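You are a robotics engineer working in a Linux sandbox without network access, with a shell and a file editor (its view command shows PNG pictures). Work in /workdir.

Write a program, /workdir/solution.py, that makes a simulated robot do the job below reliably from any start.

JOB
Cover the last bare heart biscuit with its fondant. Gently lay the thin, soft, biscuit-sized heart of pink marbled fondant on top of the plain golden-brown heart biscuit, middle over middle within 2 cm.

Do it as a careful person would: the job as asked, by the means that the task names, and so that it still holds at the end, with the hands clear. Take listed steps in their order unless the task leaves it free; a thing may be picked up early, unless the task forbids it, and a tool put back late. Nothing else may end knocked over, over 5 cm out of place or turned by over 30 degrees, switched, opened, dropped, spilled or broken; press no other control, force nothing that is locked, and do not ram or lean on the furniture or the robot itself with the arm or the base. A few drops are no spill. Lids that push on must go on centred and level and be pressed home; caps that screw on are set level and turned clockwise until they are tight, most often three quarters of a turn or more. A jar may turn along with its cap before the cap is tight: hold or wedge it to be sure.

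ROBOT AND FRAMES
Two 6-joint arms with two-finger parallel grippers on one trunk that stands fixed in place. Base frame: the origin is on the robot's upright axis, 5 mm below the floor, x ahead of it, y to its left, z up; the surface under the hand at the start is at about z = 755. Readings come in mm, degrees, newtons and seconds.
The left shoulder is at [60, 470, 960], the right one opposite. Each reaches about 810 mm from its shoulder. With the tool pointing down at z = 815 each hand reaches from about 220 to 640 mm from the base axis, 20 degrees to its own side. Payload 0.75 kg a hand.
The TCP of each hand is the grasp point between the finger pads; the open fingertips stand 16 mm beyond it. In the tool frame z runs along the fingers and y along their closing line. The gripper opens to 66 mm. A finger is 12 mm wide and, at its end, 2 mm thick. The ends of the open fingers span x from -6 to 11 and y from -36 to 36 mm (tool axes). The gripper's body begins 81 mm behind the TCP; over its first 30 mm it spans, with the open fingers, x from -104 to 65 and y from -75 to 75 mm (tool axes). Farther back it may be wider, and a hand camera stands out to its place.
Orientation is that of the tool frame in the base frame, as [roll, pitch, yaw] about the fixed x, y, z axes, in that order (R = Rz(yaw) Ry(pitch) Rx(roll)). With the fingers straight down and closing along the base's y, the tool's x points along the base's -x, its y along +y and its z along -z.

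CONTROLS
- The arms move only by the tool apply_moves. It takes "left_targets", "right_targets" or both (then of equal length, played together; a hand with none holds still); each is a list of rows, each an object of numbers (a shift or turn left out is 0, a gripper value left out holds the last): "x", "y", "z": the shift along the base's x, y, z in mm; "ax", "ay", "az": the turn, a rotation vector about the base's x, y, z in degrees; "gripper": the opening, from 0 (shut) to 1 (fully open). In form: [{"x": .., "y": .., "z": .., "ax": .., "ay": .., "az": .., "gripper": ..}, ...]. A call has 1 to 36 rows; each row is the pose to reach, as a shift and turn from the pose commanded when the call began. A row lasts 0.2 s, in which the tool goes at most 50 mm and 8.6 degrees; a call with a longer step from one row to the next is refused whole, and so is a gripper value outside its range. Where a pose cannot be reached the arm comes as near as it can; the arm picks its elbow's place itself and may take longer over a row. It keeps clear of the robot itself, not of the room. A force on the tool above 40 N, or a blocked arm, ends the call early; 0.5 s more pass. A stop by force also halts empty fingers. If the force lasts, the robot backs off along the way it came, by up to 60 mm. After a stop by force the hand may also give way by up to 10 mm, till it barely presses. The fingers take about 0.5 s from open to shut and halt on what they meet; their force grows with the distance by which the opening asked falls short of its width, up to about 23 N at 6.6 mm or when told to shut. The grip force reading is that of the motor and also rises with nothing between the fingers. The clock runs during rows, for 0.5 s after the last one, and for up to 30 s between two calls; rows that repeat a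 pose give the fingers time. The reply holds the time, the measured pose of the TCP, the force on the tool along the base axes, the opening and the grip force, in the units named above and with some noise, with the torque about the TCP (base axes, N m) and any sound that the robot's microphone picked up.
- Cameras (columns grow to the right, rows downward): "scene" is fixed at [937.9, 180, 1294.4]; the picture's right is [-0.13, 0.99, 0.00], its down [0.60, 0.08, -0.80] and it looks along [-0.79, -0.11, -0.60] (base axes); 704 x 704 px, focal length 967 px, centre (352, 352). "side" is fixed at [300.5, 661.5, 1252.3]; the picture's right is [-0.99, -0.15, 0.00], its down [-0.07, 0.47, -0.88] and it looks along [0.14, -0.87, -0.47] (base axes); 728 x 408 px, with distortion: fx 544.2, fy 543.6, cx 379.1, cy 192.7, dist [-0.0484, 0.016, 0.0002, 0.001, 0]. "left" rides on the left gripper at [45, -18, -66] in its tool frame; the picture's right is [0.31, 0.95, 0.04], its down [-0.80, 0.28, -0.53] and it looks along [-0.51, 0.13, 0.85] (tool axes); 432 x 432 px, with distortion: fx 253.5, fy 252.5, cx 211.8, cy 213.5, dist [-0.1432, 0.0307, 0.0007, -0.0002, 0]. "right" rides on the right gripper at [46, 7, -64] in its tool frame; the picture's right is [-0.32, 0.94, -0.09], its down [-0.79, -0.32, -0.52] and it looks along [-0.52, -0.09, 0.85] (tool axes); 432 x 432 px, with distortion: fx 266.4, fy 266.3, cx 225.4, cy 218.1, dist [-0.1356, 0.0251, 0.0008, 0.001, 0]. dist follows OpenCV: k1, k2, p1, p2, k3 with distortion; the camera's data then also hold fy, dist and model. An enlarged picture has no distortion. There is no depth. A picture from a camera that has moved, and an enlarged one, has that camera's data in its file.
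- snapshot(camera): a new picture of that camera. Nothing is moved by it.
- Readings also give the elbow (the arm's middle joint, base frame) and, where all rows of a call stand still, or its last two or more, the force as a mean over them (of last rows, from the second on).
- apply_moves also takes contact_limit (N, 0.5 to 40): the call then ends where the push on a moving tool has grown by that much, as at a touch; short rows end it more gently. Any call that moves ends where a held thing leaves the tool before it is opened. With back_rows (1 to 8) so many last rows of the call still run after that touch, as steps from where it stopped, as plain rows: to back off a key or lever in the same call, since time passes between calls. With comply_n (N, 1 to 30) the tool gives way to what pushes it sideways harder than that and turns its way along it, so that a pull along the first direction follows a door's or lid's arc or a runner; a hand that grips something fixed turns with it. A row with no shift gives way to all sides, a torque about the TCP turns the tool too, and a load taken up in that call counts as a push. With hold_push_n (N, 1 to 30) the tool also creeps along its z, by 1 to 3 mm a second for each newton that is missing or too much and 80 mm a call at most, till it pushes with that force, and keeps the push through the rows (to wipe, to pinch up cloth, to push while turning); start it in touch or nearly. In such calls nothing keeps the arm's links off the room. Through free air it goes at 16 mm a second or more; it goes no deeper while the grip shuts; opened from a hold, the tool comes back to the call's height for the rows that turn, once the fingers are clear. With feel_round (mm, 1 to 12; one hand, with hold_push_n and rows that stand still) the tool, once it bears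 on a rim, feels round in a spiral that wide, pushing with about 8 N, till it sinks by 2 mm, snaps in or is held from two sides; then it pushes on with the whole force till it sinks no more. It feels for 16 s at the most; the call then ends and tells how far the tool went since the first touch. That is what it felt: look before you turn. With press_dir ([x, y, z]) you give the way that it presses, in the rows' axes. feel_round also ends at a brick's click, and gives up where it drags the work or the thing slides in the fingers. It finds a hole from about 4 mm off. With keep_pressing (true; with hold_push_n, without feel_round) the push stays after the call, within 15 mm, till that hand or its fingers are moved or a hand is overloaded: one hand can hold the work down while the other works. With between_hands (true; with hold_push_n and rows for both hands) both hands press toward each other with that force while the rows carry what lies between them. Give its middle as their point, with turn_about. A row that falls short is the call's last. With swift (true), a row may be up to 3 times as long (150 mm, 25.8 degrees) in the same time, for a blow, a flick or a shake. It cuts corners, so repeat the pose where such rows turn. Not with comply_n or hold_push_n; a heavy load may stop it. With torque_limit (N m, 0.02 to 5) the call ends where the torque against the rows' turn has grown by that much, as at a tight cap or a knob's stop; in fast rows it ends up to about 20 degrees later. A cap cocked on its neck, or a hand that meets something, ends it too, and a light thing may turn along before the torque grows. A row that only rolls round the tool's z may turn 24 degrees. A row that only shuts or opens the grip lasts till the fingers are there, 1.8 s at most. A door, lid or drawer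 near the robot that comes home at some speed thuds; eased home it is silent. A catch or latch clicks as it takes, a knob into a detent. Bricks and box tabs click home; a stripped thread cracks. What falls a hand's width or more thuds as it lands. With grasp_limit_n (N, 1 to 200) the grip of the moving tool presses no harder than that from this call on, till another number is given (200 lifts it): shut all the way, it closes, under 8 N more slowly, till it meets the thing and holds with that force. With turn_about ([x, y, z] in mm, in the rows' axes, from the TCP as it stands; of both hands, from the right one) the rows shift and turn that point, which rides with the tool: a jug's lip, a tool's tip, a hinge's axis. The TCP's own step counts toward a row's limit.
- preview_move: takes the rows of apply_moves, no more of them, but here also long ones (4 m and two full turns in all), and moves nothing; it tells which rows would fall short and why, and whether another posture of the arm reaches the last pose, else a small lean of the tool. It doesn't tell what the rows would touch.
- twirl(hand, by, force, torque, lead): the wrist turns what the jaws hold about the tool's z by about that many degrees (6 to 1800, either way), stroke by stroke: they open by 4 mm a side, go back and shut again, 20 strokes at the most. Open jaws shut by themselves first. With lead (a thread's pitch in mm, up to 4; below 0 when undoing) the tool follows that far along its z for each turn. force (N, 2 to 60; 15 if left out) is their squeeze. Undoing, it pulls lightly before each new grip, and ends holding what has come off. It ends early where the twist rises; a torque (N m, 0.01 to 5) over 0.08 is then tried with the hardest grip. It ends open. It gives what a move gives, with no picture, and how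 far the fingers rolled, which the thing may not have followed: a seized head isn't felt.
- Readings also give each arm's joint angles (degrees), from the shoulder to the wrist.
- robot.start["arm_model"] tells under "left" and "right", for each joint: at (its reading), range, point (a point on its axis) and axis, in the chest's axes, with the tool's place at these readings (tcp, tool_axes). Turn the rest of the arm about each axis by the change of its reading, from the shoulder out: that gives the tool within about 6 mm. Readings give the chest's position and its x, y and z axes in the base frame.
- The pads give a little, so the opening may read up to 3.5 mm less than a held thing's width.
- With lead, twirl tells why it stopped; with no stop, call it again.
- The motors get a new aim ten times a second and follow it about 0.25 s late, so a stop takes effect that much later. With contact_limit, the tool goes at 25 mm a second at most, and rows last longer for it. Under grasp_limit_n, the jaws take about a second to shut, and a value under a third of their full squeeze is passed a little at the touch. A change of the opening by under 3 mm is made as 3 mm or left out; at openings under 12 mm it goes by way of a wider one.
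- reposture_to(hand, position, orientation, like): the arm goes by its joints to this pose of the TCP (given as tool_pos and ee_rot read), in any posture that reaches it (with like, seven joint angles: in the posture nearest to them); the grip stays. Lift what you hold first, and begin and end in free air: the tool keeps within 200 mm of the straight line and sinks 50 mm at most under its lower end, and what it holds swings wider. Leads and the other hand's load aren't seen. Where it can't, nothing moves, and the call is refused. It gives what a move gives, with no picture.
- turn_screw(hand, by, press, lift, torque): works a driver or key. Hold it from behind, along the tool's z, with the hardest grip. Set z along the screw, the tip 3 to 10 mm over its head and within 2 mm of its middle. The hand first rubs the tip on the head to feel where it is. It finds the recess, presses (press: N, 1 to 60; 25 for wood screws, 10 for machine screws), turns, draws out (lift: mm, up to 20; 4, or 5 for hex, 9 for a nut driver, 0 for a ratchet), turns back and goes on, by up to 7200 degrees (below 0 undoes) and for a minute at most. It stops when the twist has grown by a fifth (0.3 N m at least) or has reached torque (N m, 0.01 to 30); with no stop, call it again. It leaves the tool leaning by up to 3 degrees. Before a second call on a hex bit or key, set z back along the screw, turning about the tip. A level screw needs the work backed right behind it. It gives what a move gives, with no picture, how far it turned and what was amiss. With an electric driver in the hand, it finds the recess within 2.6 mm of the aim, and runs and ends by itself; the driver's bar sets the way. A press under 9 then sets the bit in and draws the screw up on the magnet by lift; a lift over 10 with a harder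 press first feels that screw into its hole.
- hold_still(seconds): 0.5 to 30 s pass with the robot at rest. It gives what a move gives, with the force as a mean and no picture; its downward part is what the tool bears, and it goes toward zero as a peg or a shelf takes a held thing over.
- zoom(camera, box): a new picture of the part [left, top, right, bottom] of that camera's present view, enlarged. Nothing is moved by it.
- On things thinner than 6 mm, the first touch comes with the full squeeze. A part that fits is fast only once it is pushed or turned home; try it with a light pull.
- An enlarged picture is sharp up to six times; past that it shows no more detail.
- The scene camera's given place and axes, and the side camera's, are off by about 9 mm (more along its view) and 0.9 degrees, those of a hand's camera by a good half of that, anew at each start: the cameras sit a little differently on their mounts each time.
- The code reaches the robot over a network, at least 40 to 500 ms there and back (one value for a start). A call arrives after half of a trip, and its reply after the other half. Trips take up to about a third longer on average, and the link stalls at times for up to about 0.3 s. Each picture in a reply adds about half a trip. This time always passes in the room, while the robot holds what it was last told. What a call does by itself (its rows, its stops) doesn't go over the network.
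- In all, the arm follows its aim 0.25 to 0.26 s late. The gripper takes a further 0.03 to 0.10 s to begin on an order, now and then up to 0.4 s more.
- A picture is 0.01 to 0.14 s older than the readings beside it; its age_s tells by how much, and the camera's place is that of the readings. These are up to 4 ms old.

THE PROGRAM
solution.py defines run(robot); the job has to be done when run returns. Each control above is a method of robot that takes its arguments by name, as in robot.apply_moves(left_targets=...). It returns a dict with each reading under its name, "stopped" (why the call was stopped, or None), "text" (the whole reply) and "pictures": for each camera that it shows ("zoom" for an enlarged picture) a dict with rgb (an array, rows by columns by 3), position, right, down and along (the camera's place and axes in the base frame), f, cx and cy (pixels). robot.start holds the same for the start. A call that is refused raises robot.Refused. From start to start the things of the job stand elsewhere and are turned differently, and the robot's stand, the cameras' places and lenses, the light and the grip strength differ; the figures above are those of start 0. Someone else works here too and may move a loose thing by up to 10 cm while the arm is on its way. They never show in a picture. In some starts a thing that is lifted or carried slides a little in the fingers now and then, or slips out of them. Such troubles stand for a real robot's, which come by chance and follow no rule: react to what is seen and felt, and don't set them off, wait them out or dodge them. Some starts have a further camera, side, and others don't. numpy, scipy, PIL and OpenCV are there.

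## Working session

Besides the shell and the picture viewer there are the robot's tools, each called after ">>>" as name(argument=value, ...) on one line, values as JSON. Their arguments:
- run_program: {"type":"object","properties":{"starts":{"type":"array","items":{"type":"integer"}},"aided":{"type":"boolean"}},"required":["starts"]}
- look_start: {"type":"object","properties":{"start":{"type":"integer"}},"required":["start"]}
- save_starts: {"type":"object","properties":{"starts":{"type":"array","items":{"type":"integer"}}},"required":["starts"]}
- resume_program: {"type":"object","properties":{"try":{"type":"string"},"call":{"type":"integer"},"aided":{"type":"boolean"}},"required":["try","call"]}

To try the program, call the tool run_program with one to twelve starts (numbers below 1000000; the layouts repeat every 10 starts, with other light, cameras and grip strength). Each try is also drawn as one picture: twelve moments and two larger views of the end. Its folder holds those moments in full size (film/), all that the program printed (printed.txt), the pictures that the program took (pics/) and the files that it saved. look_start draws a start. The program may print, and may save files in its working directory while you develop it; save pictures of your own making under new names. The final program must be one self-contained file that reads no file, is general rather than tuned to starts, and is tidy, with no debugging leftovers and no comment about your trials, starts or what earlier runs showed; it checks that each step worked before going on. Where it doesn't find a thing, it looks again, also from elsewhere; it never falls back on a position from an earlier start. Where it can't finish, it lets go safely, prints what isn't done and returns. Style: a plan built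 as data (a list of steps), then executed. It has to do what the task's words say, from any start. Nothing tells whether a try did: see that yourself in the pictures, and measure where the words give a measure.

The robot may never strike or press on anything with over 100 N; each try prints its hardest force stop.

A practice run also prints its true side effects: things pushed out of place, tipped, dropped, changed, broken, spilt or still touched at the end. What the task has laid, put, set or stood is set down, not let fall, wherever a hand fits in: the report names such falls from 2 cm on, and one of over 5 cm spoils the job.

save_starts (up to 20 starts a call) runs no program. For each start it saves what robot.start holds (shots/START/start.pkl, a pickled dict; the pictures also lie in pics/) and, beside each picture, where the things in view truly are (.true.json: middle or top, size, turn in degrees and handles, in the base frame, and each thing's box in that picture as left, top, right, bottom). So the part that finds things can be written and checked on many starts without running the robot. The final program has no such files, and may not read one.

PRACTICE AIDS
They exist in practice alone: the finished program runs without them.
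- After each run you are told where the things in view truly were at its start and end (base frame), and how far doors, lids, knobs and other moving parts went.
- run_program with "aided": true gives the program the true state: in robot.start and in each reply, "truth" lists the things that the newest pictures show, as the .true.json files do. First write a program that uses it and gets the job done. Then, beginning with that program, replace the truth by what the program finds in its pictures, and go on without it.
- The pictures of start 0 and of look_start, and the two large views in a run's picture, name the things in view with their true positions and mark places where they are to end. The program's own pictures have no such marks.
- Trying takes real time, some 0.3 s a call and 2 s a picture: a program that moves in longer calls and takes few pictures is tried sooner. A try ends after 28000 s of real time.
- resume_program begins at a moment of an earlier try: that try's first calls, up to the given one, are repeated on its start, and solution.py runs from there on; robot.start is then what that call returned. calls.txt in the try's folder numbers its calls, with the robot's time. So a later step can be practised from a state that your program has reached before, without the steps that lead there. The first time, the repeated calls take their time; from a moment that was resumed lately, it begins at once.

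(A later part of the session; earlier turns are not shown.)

View /workdir/dev/m.png

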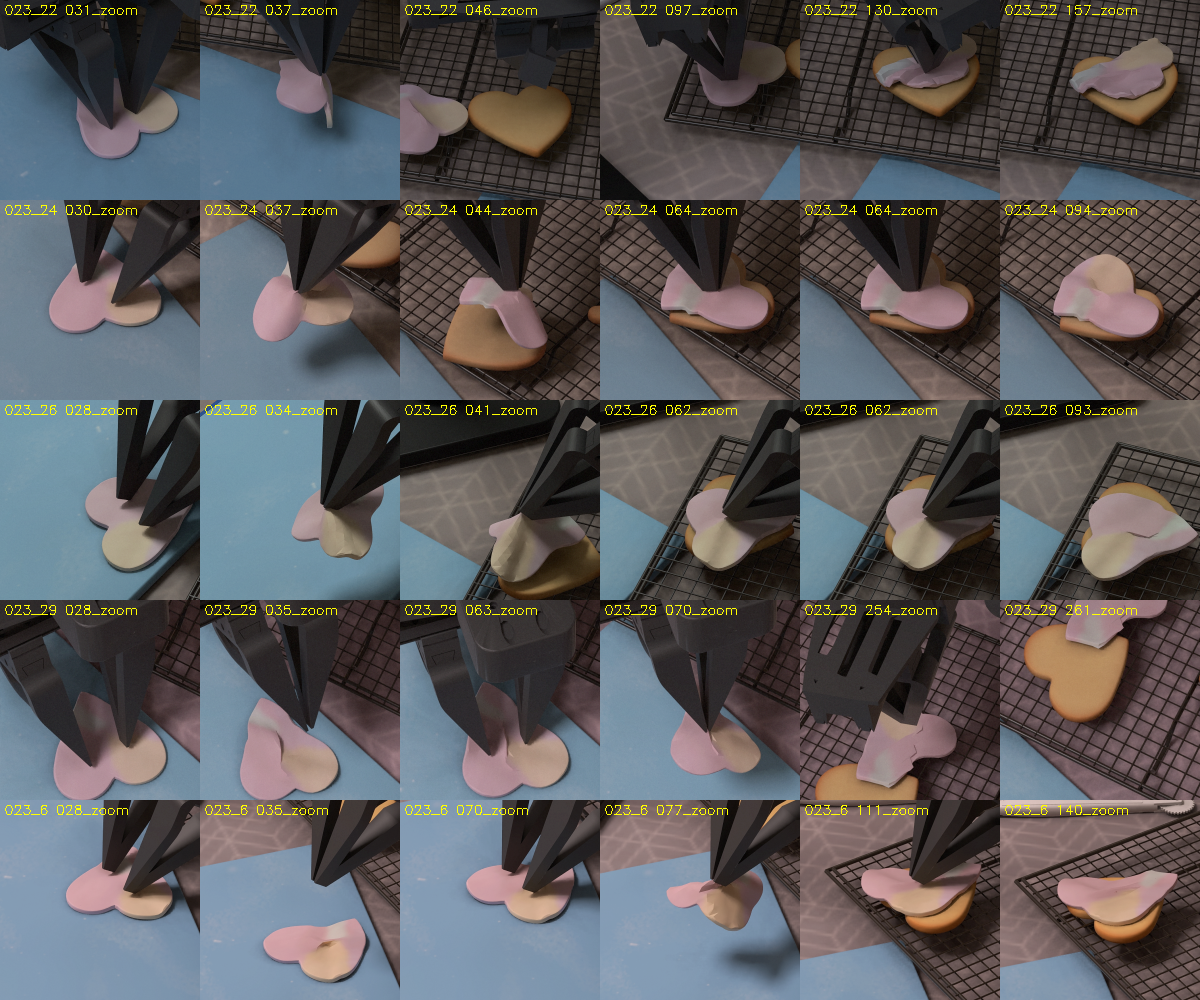

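```bash
cd /workdir && cat dev/mk.py && cat dev/ed.py && wc -l dev/p*.py dev/dbg2.py && cat dev/p3_job.py
```

```text
# mk.py "start:K=V,K=V" ... -> solution.py with per-start experiment settings
import sys,pickle
T={}
for a in sys.argv[1:]:
    ss,kv=a.split(':')
    for s in ss.split(','):
        T[tuple(pickle.load(open(f'/workdir/shots/{s}/start.pkl','rb'))['pictures']['scene']['position'])]=eval(f'dict({kv})')
src=''.join(open(f'/workdir/dev/{f}.py').read() for f in('p1_vision','p2_arm','p3_job','dbg2'))
if T: src+=f'''
_T={ {tuple(map(float,k)):v for k,v in T.items()} }
_run2=run
def run(robot):
    k=min(_T,key=lambda k:np.abs(np.subtract(k,robot.start['pictures']['scene']['position'])).sum())
    globals().update(_T[k]);log('SET',str(_T[k]));_run2(robot)
'''
open('/workdir/solution.py','w').write(src)
print(len(T))
class F:
    def __init__(s,n): s.n='/workdir/dev/'+n+'.py';s.t=open(s.n).read()
    def rep(s,a,b):
        assert s.t.count(a)==1,(a,s.t.count(a));s.t=s.t.replace(a,b);s.save()
    def between(s,a,b,new):
        i=s.t.index(a);j=s.t.index(b,i) if b else len(s.t);s.t=s.t[:i]+new+s.t[j:];s.save()
    def save(s): open(s.n,'w').write(s.t)
v,a,j=F('p1_vision'),F('p2_arm'),F('p3_job')
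  336 dev/p1_vision.py
  311 dev/p1_vision_v17.py
  182 dev/p2_arm.py
  174 dev/p2_arm_v17.py
  524 dev/p3_job.py
  454 dev/p3_job_v17.py
   53 dev/dbg2.py
 2034 total


RELEASE_OPENING, TEST_OPENING, LOOKING_OPENING = 8.0, 18.0, 44.0
GRIP_FORCE = 4.0
GAP = 1.8
GIVE_AT_TOUCH = 6.0
CARRY_HEIGHT = 36.0
BISCUIT_OVER_FONDANT = 14.5
MOST_TILT = 24
MOST_MISS = 16.0
MOST_FAILURES = 10
POLE_TO_ARM, POLE_TO_BODY, POLE_TO_PATH = 90.0, 135.0, 180.0
BODY_CORNERS = np.array([[x, y, -81.0] for x in (-104, 65) for y in (-75, 75)]) - TIP


def log(*a):
    pass


def flat(vector):
    return vector * [1.0, 1.0, 0.0]


def apart(one, other):
    return np.linalg.norm(flat(one - other))


def ring(middle, radius):
    return np.array([middle + radius * turn(UP, angle)[:, 0] for angle in range(0, 360, 15)])


def first(things):
    return next((thing for thing in things if thing), None)


def nearest_on(start, end, point):
    """The point of a straight way that is nearest to an upright line through point."""
    way = flat(end - start)
    return start + (end - start) * np.clip((point - start) @ way / max(way @ way, 1.0), 0.0, 1.0)


def middle_at(heart, level):
    """Where the middle of a heart's patch is if it lies at this height."""
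    return heart.top.view.at_level(heart.top.points[heart.patch].mean(0), level)


def bite_for(rotation):
    """How wide to pinch: a wide bite creases the fondant, but leaning fingertips gather less of it."""
    return float(np.interp(lean_of(rotation), [14.0, 35.0], [16.0, 22.0]))


@dataclass
class Hold:
    """Where and how the fondant was pinched, and its bearing and offset from the fingertips then."""
    place: np.ndarray
    rotation: np.ndarray
    yaw: float
    offset: np.ndarray


class Job:
    """What is known of the scene, and the steps that work on it."""

    def __init__(self, robot):
        self.robot = robot
        self.arms = [Arm(robot, hand) for hand in ("left", "right")]
        views = {camera: View(picture) for camera, picture in robot.start["pictures"].items()}
        self.fixed = {camera: neutral_of(views[camera]) for camera in ("scene", "side") if camera in views}
        poles = [find_stand(views[camera]) for camera in (*self.fixed, "right")]
        poles = [pole for pole in poles if pole is not None]
        self.pole = self.surveyed_pole = np.median(poles, axis=0) if poles else None
        self.arm = self.fondant = self.biscuit = self.surveyed = self.pinching = self.laying = None
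        self.hold = self.board_level = None
        self.pinches, self.fell_short = 0, []

    # Moving about

    def allows(self, arm, tip, rotation):
        """Whether the arm can work in this pose and a little above it, clear of the rack and the stand's pole."""
        if (BODY_CORNERS @ rotation[2]).min() < 17:
            return False
        if self.pole is not None:
            link = nearest_on(arm.pivots[SHOULDER], arm.wrist_for(tip, rotation), self.pole)
            if apart(link, self.pole) < POLE_TO_ARM or apart(tip - 110 * rotation[:, 2], self.pole) < POLE_TO_BODY:
                return False
        return arm.reaches(tip, rotation) and arm.reaches(tip + 50 * UP, rotation)

    def posture(self, arm, tip, least_lean=0):
        """The most upright rotation with a level closing line in which the arm can work at tip, or None."""
        outward = bearing(tip - arm.pivots[SHOULDER])
        for lean in range(least_lean, 52, 2):
            if arm.reaches(tip, leaning(outward, lean)):
                for aside in sorted(range(-70, 71, 10), key=abs):
                    if self.allows(arm, tip, leaning(outward + aside, lean)):
                        return leaning(outward + aside, lean)
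        return None

    def pinch_pose(self, arm):
        """Where and how the arm can pinch the fondant: in its middle, or a little short of it. Else None."""
        inward = turn(UP, bearing(arm.pivots[SHOULDER] - self.fondant.middle))[:, 0]
        for short in (0, 4, 8, 12):
            place = self.fondant.middle + short * inward
            rotation = self.posture(arm, place, 10)
            if rotation is not None:
                return place, rotation
        return None

    def out_of_reach(self, thing):
        self.fell_short.append(self.arm)
        return Failed(f"the {thing} is out of this hand's reach")

    def travel(self, arm, tip, rotation, opening=None):
        """A long move that gives the stand's pole a wide berth."""
        if self.pole is not None:
            for end in (arm.tip, tip):
                near = nearest_on(arm.tip, end, self.pole)
                gap = apart(near, self.pole)
                if gap < POLE_TO_PATH - 15 and apart(near, tip) > 20:
                    arm.move(near + flat(near - self.pole) * (POLE_TO_PATH / gap - 1))
        arm.move(tip, rotation, opening=opening)

    def rise(self, arm):
        """Take the hand well up from the work."""
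        if arm.tip[2] < TABLE_Z + 120:
            arm.move(arm.tip + 25 * UP, pace=6)
            above = flat(arm.tip) + (TABLE_Z + 150) * UP
            arm.move(above, self.posture(arm, above, 16))

    def park(self, arm):
        place = np.array([220.0, np.copysign(250.0, arm.pivots[SHOULDER, 1]), 990.0])
        if np.linalg.norm(arm.tip - place) > 60:
            self.rise(arm)
            self.travel(arm, place, leaning(0, 0))

    def descend(self, place, rotation, doubt, firmness, aside=0.0):
        """Lower the fingertips, at last in small steps, until they bear lightly on what lies at place.

        A touch shows as the tips trailing their command while the upward force grows; firmness is the
        sum of the two (mm and N) at which to stop, and doubt how far off the height of place may be.
        """
        arm, level, step = self.arm, place[2], 1.2
        arm.move(place + aside + (doubt + 15) * UP, rotation, pace=4)
        arm.move(place + (doubt + 5) * UP, rotation, pace=3, rest=2)
        free, trail = arm.force[2], 0.0
        for _ in range(45):
            before = arm.tip[2]
            arm.move(arm.tip - step * UP, rest=2)
            trail = max(0.0, trail + step - (before - arm.tip[2]) - 0.1)
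            load = trail + min(arm.force[2] - free, trail + 1.0)
            log('   t %.1f trail %.1f F %.1f load %.1f' % (arm.tip[2] - level, trail, arm.force[2], load))
            if load > (firmness if arm.tip[2] < level + doubt else firmness + 7):
                return
            if trail < 0.3:
                free = arm.force[2]
        raise Failed("the fingertips met nothing")

    def ease_up(self, place, height):
        """Raise the fingertips slowly until they are this high over place."""
        for _ in range(6):
            if self.arm.tip[2] < place[2] + height:
                self.arm.move(flat(place) + (self.arm.tip[2] + 6) * UP, pace=2)

    def carry_level(self):
        return self.board_level + BISCUIT_OVER_FONDANT + CARRY_HEIGHT

    def clings(self, place):
        """Open the fingers further and back, and tell whether the fondant at place went along with one of them."""
        before = self.arm.look()
        self.arm.grip(TEST_OPENING)
        after = self.arm.look()
        self.arm.grip(RELEASE_OPENING)
        area = changed_area(before, after, place)
        log('cling', area, self.arm.tip - place)
        return area > 40

    def release(self):
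        """Open the fingers a little and lift them by stages, since the fold may cling to one of them at first."""
        arm, place = self.arm, self.arm.tip
        arm.grip(RELEASE_OPENING)
        self.hold, self.fondant.middle = None, place.copy()
        for height in (7, 14, 22):
            self.ease_up(place, height)
            for _ in range(4):
                if not self.clings(place):
                    break

    def put_back(self):
        """Set the fondant down where it was taken, if the hand holds it."""
        if self.hold is not None:
            place, rotation = self.hold.place, self.hold.rotation
            self.arm.move(flat(place) + self.carry_level() * UP, rotation, pace=7)
            self.descend(place, rotation, 6, 7)
            self.release()

    # Looking

    def fixed_views(self):
        for camera, neutral in self.fixed.items():
            view = View(self.robot.snapshot(camera=camera)["pictures"][camera])
            view.neutral = neutral
            yield view

    def overviews(self):
        """Views of the whole table: as things stand, then with the arms out of the way, then by each hand."""
        yield from self.fixed_views()
        for arm in self.arms:
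            self.park(arm)
        yield from self.fixed_views()
        for arm in self.arms:
            for azimuth in (0, -30, 30):
                lookout, rotation = np.array([400.0, 0.0, TABLE_Z + 190]), leaning(azimuth, 10)
                if self.allows(arm, lookout, rotation):
                    self.travel(arm, lookout, rotation, FULL_OPENING)
                    yield arm.look()
            self.park(arm)

    def views_round(self, place):
        """Views of a place and its surroundings: from here, by the fixed cameras, then from other sides."""
        arm = self.arm
        yield arm.look()
        yield from self.fixed_views()
        for aside in (0, 90, -90, 180):
            tip = place + turn(UP, bearing(arm.pivots[SHOULDER] - place) + aside) @ [85.0, 0.0, 100.0]
            rotation = self.posture(arm, tip)
            if rotation is not None:
                arm.move(tip, rotation, pace=10)
                yield arm.look()
                yield from self.fixed_views()

    def check_hold(self):
        """A picture from the hand, after making sure that more than board, rack or biscuit shows at the fingertips."""
        arm, view = self.arm, self.arm.look()
        below = arm.tip - 8 * UP
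        top = TopView(view, below, 30, 0.5)
        spot = top.visible & (np.linalg.norm(top.points - below, axis=-1) < 13)
        carried = flat(arm.tip - self.fondant.middle)
        share = (top.backdrop() | (top.warmth > 0.5))[spot].mean()
        log('holds', share)
        if share > 0.7:
            self.hold = None
            self.fondant.middle += carried / 2
            raise Slipped("the fondant isn't in the fingers")
        self.fondant.middle += carried
        return view

    def look_past_fondant(self):
        """A picture from the hand with the hanging fondant screened off too."""
        view = self.check_hold()
        view.screens.append(np.vstack([ring(self.arm.tip, 30), ring(self.arm.tip - 18 * UP, 27)]))
        return view

    def viewpoint(self, view, place, tried):
        """A new pose at carrying height, best turned as for laying, that shows most of a biscuit at place."""
        arm, rated, laying = self.arm, [], self.laying_rotation()
        above = flat(place) + self.carry_level() * UP
        for tip in np.vstack([ring(above, 42)[1::2], ring(above, 56)[::2], ring(above, 72)[1::2], ring(above, 86)[::2]]):
            for rank, rotation in enumerate((laying, self.hold.rotation, self.posture(arm, tip))):
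                if rotation is not None and self.allows(arm, tip, rotation) and all(apart(tip, other) > 45 for other in tried):
                    seen = view.sees((ring(place, 42) - tip) @ rotation @ arm.rotation.T + arm.tip).mean()
                    rated.append((seen - 0.001 * apart(tip, arm.tip) - 0.1 * rank, tip, rotation, rank, seen))
        if not rated:
            raise Failed("the biscuit wasn't found within this hand's reach")
        best = max(rated, key=lambda item: item[0])
        log('viewpoint', best[3:], (best[1] - above) @ best[2])
        return best[1:3]

    def resting_level(self, heart):
        """The height of a handled fondant by what it lies on, since its outline no longer tells it."""
        top = heart.top
        around = grown(heart.patch, 4 / top.cell) & ~grown(heart.patch, 2 / top.cell) & top.visible
        on_board = top.on_board()[heart.patch].mean()
        return self.board_level + 11 * (1 - on_board) + 6 * min(1.0, 3 * top.golden[around].mean())

    # The steps

    def survey(self):
        self.put_back()
        fondant = biscuit = None
        for view in self.overviews():
            fondant = fondant or find_fondant(TopView(view, [540, 0, FONDANT.rough_top], 280, 1.0), False)
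            biscuit = biscuit or find_biscuit(TopView(view, [540, 0, BISCUIT.rough_top], 280, 1.0))
            if fondant and biscuit:
                fondant.middle[2], biscuit.middle[2] = FONDANT.rough_top, BISCUIT.rough_top
                self.fondant, self.biscuit, self.pole = fondant, biscuit, self.surveyed_pole
                self.surveyed = fondant.middle.copy()
                log('survey', self.pole, fondant.middle, biscuit.middle)
                return
        raise Failed("the two hearts weren't both seen")

    def choose_hand(self):
        self.put_back()

        def merit(arm):
            pinching, laying = self.pinch_pose(arm), self.posture(arm, self.biscuit.middle)
            if pinching is None or laying is None:
                return -np.inf
            lean = max(lean_of(pinching[1]), lean_of(laying))
            log(arm.hand, lean_of(pinching[1]), lean_of(laying), apart(pinching[0], self.fondant.middle))
            return 8 * (arm is self.arm) - lean - apart(pinching[0], self.fondant.middle) - 80 * self.fell_short.count(arm)

        idle, arm = sorted(self.arms, key=merit)
        if merit(arm) == -np.inf:
            raise Failed("neither hand reaches both hearts")
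        if arm is not self.arm:
            self.arm, self.pole = arm, self.surveyed_pole
        self.park(idle)

    def reconcile(self):
        """The arm's readings and the fixed cameras disagree; carry what that makes at the fondant over to the rest."""
        if self.surveyed is not None and apart(self.fondant.middle, self.surveyed) < 55:
            shift = 0.6 * flat(self.fondant.middle - self.surveyed)
            self.biscuit.middle += shift
            self.pole = None if self.pole is None else self.pole + shift
        self.surveyed = None

    def sight_fondant(self):
        """Close in on the fondant with a picture at each distance, until the open fingers stand level before it."""
        arm, handled = self.arm, self.pinches > 0
        distances = [85, 42, 30]
        for _ in range(9):
            last, pose = self.fondant, self.pinch_pose(arm)
            if pose is None:
                raise self.out_of_reach("fondant")
            place, rotation = pose
            if len(distances) < 3 and not handled:
                rotation = turn(np.cross(UP, rotation[:, 1]), np.degrees(rotation[:, 1] @ last.normal)) @ rotation
            tip = place - rotation @ [15, 0, distances.pop(0) + 10 * handled]
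            self.travel(arm, tip, rotation, LOOKING_OPENING if distances else bite_for(rotation))
            heart = find_fondant(TopView(arm.look(), last.middle, 85, 0.5), handled)
            if heart is None:
                distances = [85, 42, 30]
                tops = (TopView(view, last.middle, 160, 1.0) for view in self.views_round(last.middle))
                heart = first(find_fondant(top, handled) for top in tops)
                if heart is None:
                    raise Failed("the fondant wasn't found")
                heart.middle = middle_at(heart, last.middle[2])
                log('searched')
            if handled:
                heart.middle = middle_at(heart, self.resting_level(heart))
            if len(distances) < 2 and apart(heart.middle, last.middle) > 15:
                distances = [42, 30]
            self.fondant, self.pinching = heart, (place - last.middle, rotation)
            self.reconcile()
            log('F', heart.middle, heart.yaw, heart.seen, heart.agree, heart.patch.sum() * heart.top.cell ** 2)
            if not distances:
                return
        raise Failed("the fondant doesn't stay in one place")

    def touch_fondant(self):
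        """Set the open fingertips on the fondant, and anew if a picture shows them off its middle."""
        arm, heart, handled = self.arm, self.fondant, self.pinches > 0
        short, rotation = self.pinching
        place = heart.middle + short - GIVE_AT_TOUCH * flat(rotation[:, 2])
        for tries_left in (2, 1, 0):
            self.descend(place, rotation, 8 if handled else 3, 8 + min(self.pinches, 3))
            level = arm.tip[2] + FONDANT.thickness / 2
            if handled:
                heart.middle = middle_at(heart, level)
                return
            self.board_level = arm.tip[2]
            seen = find_fondant(TopView(arm.look(), flat(arm.tip) + level * UP, 70, 0.5), True)
            log('attouch', heart.middle - arm.tip, seen and (seen.middle - arm.tip, seen.seen, seen.agree))
            if seen and seen.seen > 0.4 and seen.agree > 0.7 and abs(wrap(seen.yaw - heart.yaw)) < 20:
                heart.middle = seen.top.view.at_level(seen.middle, level)
            offset = flat(heart.middle + short - arm.tip)
            if np.linalg.norm(offset) < 5.5 or not tries_left:
                return
            place = flat(place) + offset + level * UP
            self.ease_up(arm.tip, 10)

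    def pinch(self):
        arm, heart = self.arm, self.fondant
        log('SPY touch')
        self.pinches += 1
        arm.grip(GAP, grasp_limit_n=GRIP_FORCE)
        arm.grip(GAP)
        self.hold = Hold(arm.tip, arm.rotation, heart.yaw, flat(heart.middle - arm.tip))
        log('pinched', self.hold.offset, arm.width, 'lean', np.degrees(np.arccos(-arm.rotation[2, 2])), 'twist', wrap(heart.yaw - bearing(arm.rotation[:, 1])))
        if arm.width > RELEASE_OPENING:
            self.release()
            raise Failed("the fingers didn't shut")

    def lift(self):
        arm, hold = self.arm, self.hold
        arm.move(arm.tip + 18 * UP, pace=3)
        arm.move(flat(hold.place) + self.carry_level() * UP, hold.rotation, pace=5)
        log('SPY lifted')
        self.check_hold()

    def sight_biscuit(self):
        view, tried = self.look_past_fondant(), []
        for _ in range(8):
            last = flat(self.biscuit.middle) + (self.board_level + BISCUIT_OVER_FONDANT) * UP
            tip, rotation = self.viewpoint(view, last, tried)
            self.arm.move(tip, rotation, pace=7)
            tried.append(tip)
            view = self.look_past_fondant()
            heart = find_biscuit(TopView(view, last, 140, 0.6))
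            log('B', heart and (heart.middle, heart.yaw, heart.seen, heart.agree, heart.middle - last), self.arm.tip - tip)
            if heart and apart(heart.middle, last) < 35:
                heart.middle[2] = (heart.middle[2] + last[2]) / 2
                self.biscuit = heart
                return
            heart = heart or first(find_biscuit(TopView(other, last, 200, 1.0)) for other in self.fixed_views())
            if heart and apart(heart.middle, last) > 30:
                self.biscuit, tried = heart, []
        raise Failed("the biscuit wasn't found")

    def laying_rotation(self):
        """The rotation that turns the held heart most like the biscuit while tilting it little."""
        arm, hold, biscuit = self.arm, self.hold, self.biscuit

        def cost(option):
            askew, tilt = option
            return min(abs(askew), 65) + 0.05 * abs(wrap(biscuit.yaw - hold.yaw + askew)) + 0.04 * tilt ** 2

        for askew, tilt in sorted(itertools.product(range(-180, 180, 10), range(0, MOST_TILT + 1, 4)), key=cost):
            level = turn(UP, biscuit.yaw - hold.yaw + askew) @ hold.rotation
            for rotation in turn(ring(0.0, 1.0), tilt) @ level:
                if self.allows(arm, biscuit.middle, rotation):
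                    if abs(arm.split(biscuit.middle, rotation)[2]) < arm.limits[ROLL, 1] - 8:
                        log('askew', askew, 'tilt', tilt, 'lean', np.degrees(np.arccos(-rotation[2, 2])), 'roll', arm.split(biscuit.middle, rotation)[1])
                        return rotation
        raise self.out_of_reach("biscuit")

    def line_up(self):
        arm, biscuit = self.arm, self.biscuit
        for _ in range(3):
            self.laying = rotation = self.laying_rotation()
            ahead = -20 * rotation[:, 0]
            above = ahead + rotation[:, 2] * (CARRY_HEIGHT - ahead[2]) / rotation[2, 2]
            arm.move(biscuit.middle + above, rotation, pace=7)
            log('SPY rolled', arm.tip - above - biscuit.middle)
            shift, golden, missing = track_biscuit(self.check_hold(), biscuit.middle, biscuit.yaw)
            log('track', shift, golden, missing)
            if golden < 0.08 or missing > 0.08:
                break
            biscuit.middle = biscuit.middle + shift
            if np.linalg.norm(shift) < (15 if arm.reaches(biscuit.middle, rotation) else 6):
                return
        raise Failed("the biscuit isn't where it was")

    def lay(self):
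        """The low edge of a tilted heart is set down first and the rest is drawn away from it."""
        change = self.laying @ self.hold.rotation.T
        place = self.biscuit.middle + FONDANT.thickness * UP - turn(UP, twist(change)) @ self.hold.offset
        self.descend(place, self.laying, 7, 7, aside=18 * flat(change @ UP))
        log('SPY down', self.arm.tip - place)
        self.release()

    def inspect(self):
        """Look from as nearly overhead as may be, and fit the biscuit to what shows of it round the fondant."""
        arm, biscuit = self.arm, self.biscuit
        rotation = self.posture(arm, biscuit.middle)
        rotation = arm.rotation if rotation is None else rotation
        arm.move(biscuit.middle - rotation @ [8, 0, 60], rotation, pace=8, opening=LOOKING_OPENING)
        view = arm.look()
        heart = find_fondant(TopView(view, biscuit.middle + FONDANT.thickness * UP, 90, 0.5), True)
        if heart is None:
            raise Failed("the fondant isn't seen on the biscuit")
        heart.middle = middle_at(heart, biscuit.middle[2] + 2 * FONDANT.thickness)
        self.fondant = heart
        views = itertools.chain([view], self.fixed_views())
        bare = first(find_biscuit(TopView(other, biscuit.middle, 160, 1.0)) for other in views)
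        if bare and apart(bare.middle, heart.middle) > 50:
            self.biscuit = bare
            raise Failed("the biscuit lies bare")
        shift, golden, missing = track_biscuit(view, flat(heart.middle) + biscuit.middle[2] * UP, biscuit.yaw)
        log('RESULT miss', np.linalg.norm(shift), -shift, heart.middle - biscuit.middle, golden, missing, 'agree', heart.agree, 'area', heart.patch.sum() * .25)
        if missing > 0.1 or np.linalg.norm(shift) > MOST_MISS or apart(heart.middle, biscuit.middle) > 45:
            raise Failed("the fondant isn't middle over middle on the biscuit")

    def withdraw(self):
        for arm in self.arms:
            self.rise(arm)

    def give_up(self):
        """Set down what the hand holds and take it away, as far as that can be done."""
        for action in (self.put_back, self.withdraw):
            with contextlib.suppress(Failed, self.robot.Refused):
                action()


@dataclass(frozen=True)
class Step:
    """A step, and the steps to go on from if it fails or if the fondant slips in it."""
    name: str
    action: object
    if_failed: object
    if_slipped: object = Job.choose_hand


PLAN = [
    Step("find the two hearts", Job.survey, Job.survey),
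    Step("choose a hand", Job.choose_hand, Job.survey),
    Step("sight the fondant", Job.sight_fondant, Job.choose_hand),
    Step("set the fingertips on its middle", Job.touch_fondant, Job.choose_hand),
    Step("pinch the fondant", Job.pinch, Job.choose_hand),
    Step("lift the fondant", Job.lift, Job.choose_hand),
    Step("sight the biscuit", Job.sight_biscuit, Job.choose_hand),
    Step("line the fondant up with the biscuit", Job.line_up, Job.sight_biscuit, Job.inspect),
    Step("lay the fondant on the biscuit", Job.lay, Job.sight_biscuit),
    Step("check that it lies middle over middle", Job.inspect, Job.choose_hand),
    Step("take the hand away", Job.withdraw, Job.withdraw),
]


def run(robot):
    job, actions = Job(robot), [step.action for step in PLAN]
    index = failures = 0
    while index < len(PLAN):
        step = PLAN[index]
        try:
            step.action(job)
            index += 1
        except (Failed, robot.Refused) as trouble:
            print(f"Couldn't {step.name}: {trouble}")
            index = actions.index(step.if_slipped if isinstance(trouble, Slipped) else step.if_failed)
            failures += 1
            if failures == MOST_FAILURES:
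                job.give_up()
                print("Not done:", "; ".join(step.name for step in PLAN[index:]))
                return
    print("Done: the fondant lies on the biscuit.")
```

```bash
cd /workdir && cat dev/p2_arm.py && cat dev/dbg2.py
```

```text
FULL_OPENING = 66.0
SHOULDER, ELBOW, WRIST, ROLL = 1, 2, 4, 5


class Failed(Exception):
    """A step didn't work."""


class Slipped(Failed):
    """The fondant has left the fingers."""


def leaning(azimuth, lean):
    """The tool pointing down and leaning out along azimuth, its closing line level."""
    return turn(UP, azimuth) @ turn([0, -1, 0], lean) @ np.diag([-1.0, 1.0, -1.0])


def lean_of(rotation):
    return np.degrees(np.arccos(min(-rotation[2, 2], 1.0)))


def twist(rotation):
    """The part of a rotation that is about the z axis, in degrees."""
    _, _, z, w = Rotation.from_matrix(rotation).as_quat()
    return wrap(2 * np.degrees(np.arctan2(z, w)))


def eased(count):
    """Parts of a way, one a row, that start and end slowly."""
    return 0.5 - 0.5 * np.cos(np.pi * np.arange(1, count + 1) / count)


class Arm:
    """One arm. Moves are planned for the fingertips, and take up the slack of the soft joints."""

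    def __init__(self, robot, hand):
        self.robot, self.hand = robot, hand
        model = robot.start["arm_model"][hand]
        used = [i for i, (low, high) in enumerate(model["range"]) if high > low]
        chest, axes = np.array(robot.start["chest position"]), np.array(robot.start["chest axes"])
        self.home = np.array(model["at"])[used]
        self.limits = np.array(model["range"])[used]
        self.pivots = np.array(model["point"])[used] @ axes + chest
        self.axes = np.array(model["axis"])[used] @ axes
        self.home_tcp = np.array(model["tcp"]) @ axes + chest
        self.home_rotation = Rotation.from_matrix((np.array(model["tool_axes"]) @ axes).T).as_matrix()
        if self.axes[ROLL] @ self.home_rotation[:, 2] < 0:
            self.axes[ROLL], self.home[ROLL] = -self.axes[ROLL], -self.home[ROLL]
        self.slack = np.array([0.3, 2.5, 0.9, 0.3, 0.6, 0.3])
        self.joints = self.home.copy()
        self.read(robot.start)
        self.aim, self.drive = self.joints.copy(), np.zeros(6)
        view = View(robot.start["pictures"][hand])
        self.neutral, self.mount = neutral_of(view), Mount()
        self.mount.refine(view, self.tcp, self.rotation, self.width)

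    def read(self, reply):
        self.tcp = np.array(reply[self.hand + "_tool_pos"])
        self.rotation = Rotation.from_euler("xyz", reply[self.hand + "_ee_rot"], degrees=True).as_matrix()
        self.tip = self.tcp + self.rotation @ TIP
        self.width = reply[self.hand + "_width"]
        self.force = np.array(reply.get(self.hand + "_mean force", reply[self.hand + "_force"]))
        self.joints = self.inverse(self.tcp, self.rotation, self.joints)

    def forward(self, joints):
        """The TCP, the tool's rotation and the Jacobian at these joint angles."""
        rotation, shift, pivots, axes = np.eye(3), np.zeros(3), [], []
        for pivot, axis, change in zip(self.pivots, self.axes, joints - self.home):
            pivots.append(rotation @ pivot + shift)
            axes.append(rotation @ axis)
            rotation = rotation @ turn(axis, change)
            shift = pivots[-1] - rotation @ pivot
        tcp = rotation @ self.home_tcp + shift
        return tcp, rotation @ self.home_rotation, np.hstack([np.cross(axes, tcp - pivots), axes]).T

    def inverse(self, tcp, rotation, joints):
        weights = np.array([1.0, 1.0, 1.0, 200.0, 200.0, 200.0])
        for _ in range(60):
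            at, facing, jacobian = self.forward(joints)
            miss = weights * np.r_[tcp - at, np.radians(rotvec(rotation @ facing.T))]
            if np.linalg.norm(miss) < 0.02:
                break
            jacobian *= weights[:, None]
            step = np.degrees(np.linalg.solve(jacobian.T @ jacobian + 9.0 * np.eye(6), jacobian.T @ miss))
            joints = joints + step / max(1.0, np.abs(step).max() / 10.0)
        return joints

    def wrist_for(self, tip, rotation):
        length = np.linalg.norm(self.home_tcp - self.pivots[WRIST])
        return tip - rotation @ (TIP + [0.0, 0.0, length])

    def reaches(self, tip, rotation):
        """Whether the pose leaves the shoulder short of its end and the elbow bent, less so at the utmost lean."""
        shoulder, elbow, wrist = self.pivots[[SHOULDER, ELBOW, WRIST]]
        upper, fore = np.linalg.norm(elbow - shoulder), np.linalg.norm(wrist - elbow)

        def upper_arm_angle(to):
            span = np.linalg.norm(to)
            return np.degrees(np.arccos(to[2] / span) - np.arccos((upper ** 2 + span ** 2 - fore ** 2) / (2 * upper * span)))

        wanted = self.wrist_for(tip, rotation) - shoulder
        if np.linalg.norm(wanted) > np.interp(lean_of(rotation), [36, 50], [0.975, 0.988]) * (upper + fore):
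            return False
        angle = self.home[SHOULDER] + upper_arm_angle(wanted) - upper_arm_angle(wrist - shoulder)
        return angle < self.limits[SHOULDER, 1] - 4.5

    def play(self, aims, opening=None, **options):
        """Command these joint angles, one a row. Returns why that was stopped, or None."""
        for first in range(0, len(aims), 36):
            tcp, rotation, _ = self.forward(self.aim)
            rows = []
            for self.aim in aims[first:first + 36]:
                at, facing, _ = self.forward(self.aim)
                change = np.r_[at - tcp, rotvec(facing @ rotation.T)]
                rows.append(dict(zip(("x", "y", "z", "ax", "ay", "az"), change.round(3).tolist())))
                if opening is not None:
                    rows[-1]["gripper"] = opening / FULL_OPENING
            reply = self.robot.apply_moves(**{self.hand + "_targets": rows}, **options)
            self.joints = self.aim.copy()
            self.read(reply)
            if reply["stopped"]:
                self.aim, self.drive = self.joints.copy(), np.zeros(6)
                return reply["stopped"]
        return None

    def move(self, tip, rotation=None, pace=20.0, opening=None, rest=1):
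        """Take the fingertips straight to tip, by about pace mm a row.

        The joints' friction alone can read as a force that stops a move, so it is taken up again, slower.
        """
        rotation = self.rotation if rotation is None else rotation
        for slowing in (1.0, 0.6, 0.4):
            stopped = self.play(self.path(tip, rotation, pace * slowing, rest), opening)
            if not stopped:
                return
            log('STOP', self.tip - tip, stopped)
        raise Failed(f"a move was stopped: {stopped}")

    def split(self, tip, rotation):
        """The way to a pose as a swing of the tool's axis and a roll about it, and the last joint's angle there."""
        roll = twist(self.rotation.T @ rotation)
        unrolled = rotation @ turn(UP, -roll)
        before = self.inverse(tip - unrolled @ TIP, unrolled, self.joints)[ROLL]
        after = wrap(before + roll)
        return rotvec(unrolled @ self.rotation.T), after - before, after

    def path(self, tip, rotation, pace, rest):
        """The joint angles to command for a straight move, each joint led by its slack."""
        swing, roll, _ = self.split(tip, rotation)
        count = int(max(np.linalg.norm(tip - self.tip) / pace, np.linalg.norm([*swing, roll]) / 4.5)) + 1
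        before, was_driven = self.joints, self.drive
        lag, joints, aims = self.aim - before, before, [self.aim]
        for part in eased(count):
            facing = turn(swing, part) @ self.rotation @ turn(UP, roll * part)
            ahead = self.inverse(self.tip + part * (tip - self.tip) - facing @ TIP, facing, joints)
            moving = np.abs(ahead - joints) > 0.06
            self.drive = np.where(moving, np.sign(ahead - joints), self.drive)
            joints = np.where(moving, ahead, joints)
            aim = ahead + lag + self.slack * (self.drive - was_driven) / 2
            (at, facing, _), (last_at, last_facing, _) = self.forward(aim), self.forward(aims[-1])
            pieces = int(max(np.linalg.norm(at - last_at) / 45, np.linalg.norm(rotvec(facing @ last_facing.T)) / 8)) + 1
            aims += list(np.linspace(aims[-1], aim, pieces + 1)[1:])
        return aims[1:] + aims[-1:] * rest

    def grip(self, opening, **options):
        self.play([self.aim] * 3, opening, **options)

    def look(self):
        """A new picture of the hand's camera, with the fingers screened off."""
        picture = self.robot.snapshot(camera=self.hand)["pictures"][self.hand]
        if len(self.mount.contrasts) < 4:
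            self.mount.refine(View(picture), self.tcp, self.rotation, self.width)
            log('mount', self.mount.shift, [c(self.mount.shift[None], 2.0)[0] for c in self.mount.contrasts])
        view = View(picture, slack=(8.0, 3.0, 3.0))
        view.position += self.rotation @ self.mount.shift
        view.neutral = self.neutral
        for side in (-1, 1):
            corners = np.vstack([finger_corners(side, self.width, back) for back in (0.0, 68.0)])
            view.screens.append(corners @ self.rotation.T + self.tcp)
        return view


import pickle,traceback
SPY=True;MOST_FAILURES=4
_run=run;_S={}
def _fmt(x):
    if isinstance(x,np.ndarray): return '['+' '.join('%.1f'%v for v in x.ravel())+']'
    if isinstance(x,(float,np.floating)): return '%.2f'%x if abs(x)<2 else '%.1f'%x
    if isinstance(x,(tuple,list)): return '('+' '.join(map(_fmt,x))+')'
    return str(x)
def _truth(r,name):
    for x in r.get('truth') or []:
        if x['name']==name: return x
def _zoom(cam,P,half=60):
    robot=_S['robot'];v=View(robot.start['pictures'][cam])
    u,w=v.project(P);h=half*v.focal[0]/np.linalg.norm(P-v.position)
    H,W=v.rgb.shape[:2];u=np.clip(u,h,W-h);w=np.clip(w,h,H-h)
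    return robot.zoom(camera=cam,box=[int(u-h),int(w-h),int(u+h),int(w+h)])
def log(*a):
    s=' '.join(map(_fmt,a))
    if s.startswith('SPY') and SPY:
        r=_zoom('scene',_S['job'].arm.tip-10*UP);t=_truth(r,'fondant heart');b=_truth(r,'plain heart biscuit')
        s+=' TRUE '+_fmt(t and (t['centre'],t['top_z'],min(c[2] for c in t['corners'])))+_fmt(b and b['centre'])+' tip '+_fmt(_S['job'].arm.tip)
    open('log.txt','a').write(s+'\n')
_print=print
def print(*a):
    _print(*a);log('>>',*a)
_init=Job.__init__
def _i(self,robot): _init(self,robot);_S.update(job=self,robot=robot,views=[])
Job.__init__=_i
_look=Arm.look
def _l(self):
    v=_look(self);_S['views'].append(dict(view=v.__dict__,tip=self.tip,R=self.rotation,tag=traceback.extract_stack()[-2].name,B=_S['job'].biscuit and (_S['job'].biscuit.middle,_S['job'].biscuit.yaw),F=_S['job'].fondant and _S['job'].fondant.middle.copy()));return v
Arm.look=_l
_play=Arm.play
def _p(self,aims,*a,**k):
    try: return _play(self,aims,*a,**k)
    finally: open('moves.txt','a').write(' '.join(map(_fmt,[self.hand[0],[f.name for f in traceback.extract_stack()][-3],len(aims),self.tip,'F',self.force,np.linalg.norm(self.force),'q',self.joints[1:5],'lag',(self.aim-self.joints)[1:5],''.join('-0+'[int(d)+1] for d in self.drive),self.width]))+'\n')
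Arm.play=_p
SMOOTH=False
def _smooth(job):
    a=job.arm;P=job.fondant.middle.copy();R=job.posture(a,P,10)
    _zoom('scene',P,60)
    a.move(P+40*UP,R,opening=0.0,pace=10)
    h=find_fondant(TopView(a.look(),P,85,.5),True)
    if h:P=middle_at(h,P[2])
    job.descend(P,R,5,5);log('SPY pressed');a.move(a.tip+24*UP,pace=4);job.rise(a)
def run(robot):
    try:
        _run(robot)
        if SMOOTH:_smooth(_S['job'])
    finally: pickle.dump(_S['views'],open('data.pkl','wb'))
    _zoom('scene',_S['job'].biscuit.middle,60)
```

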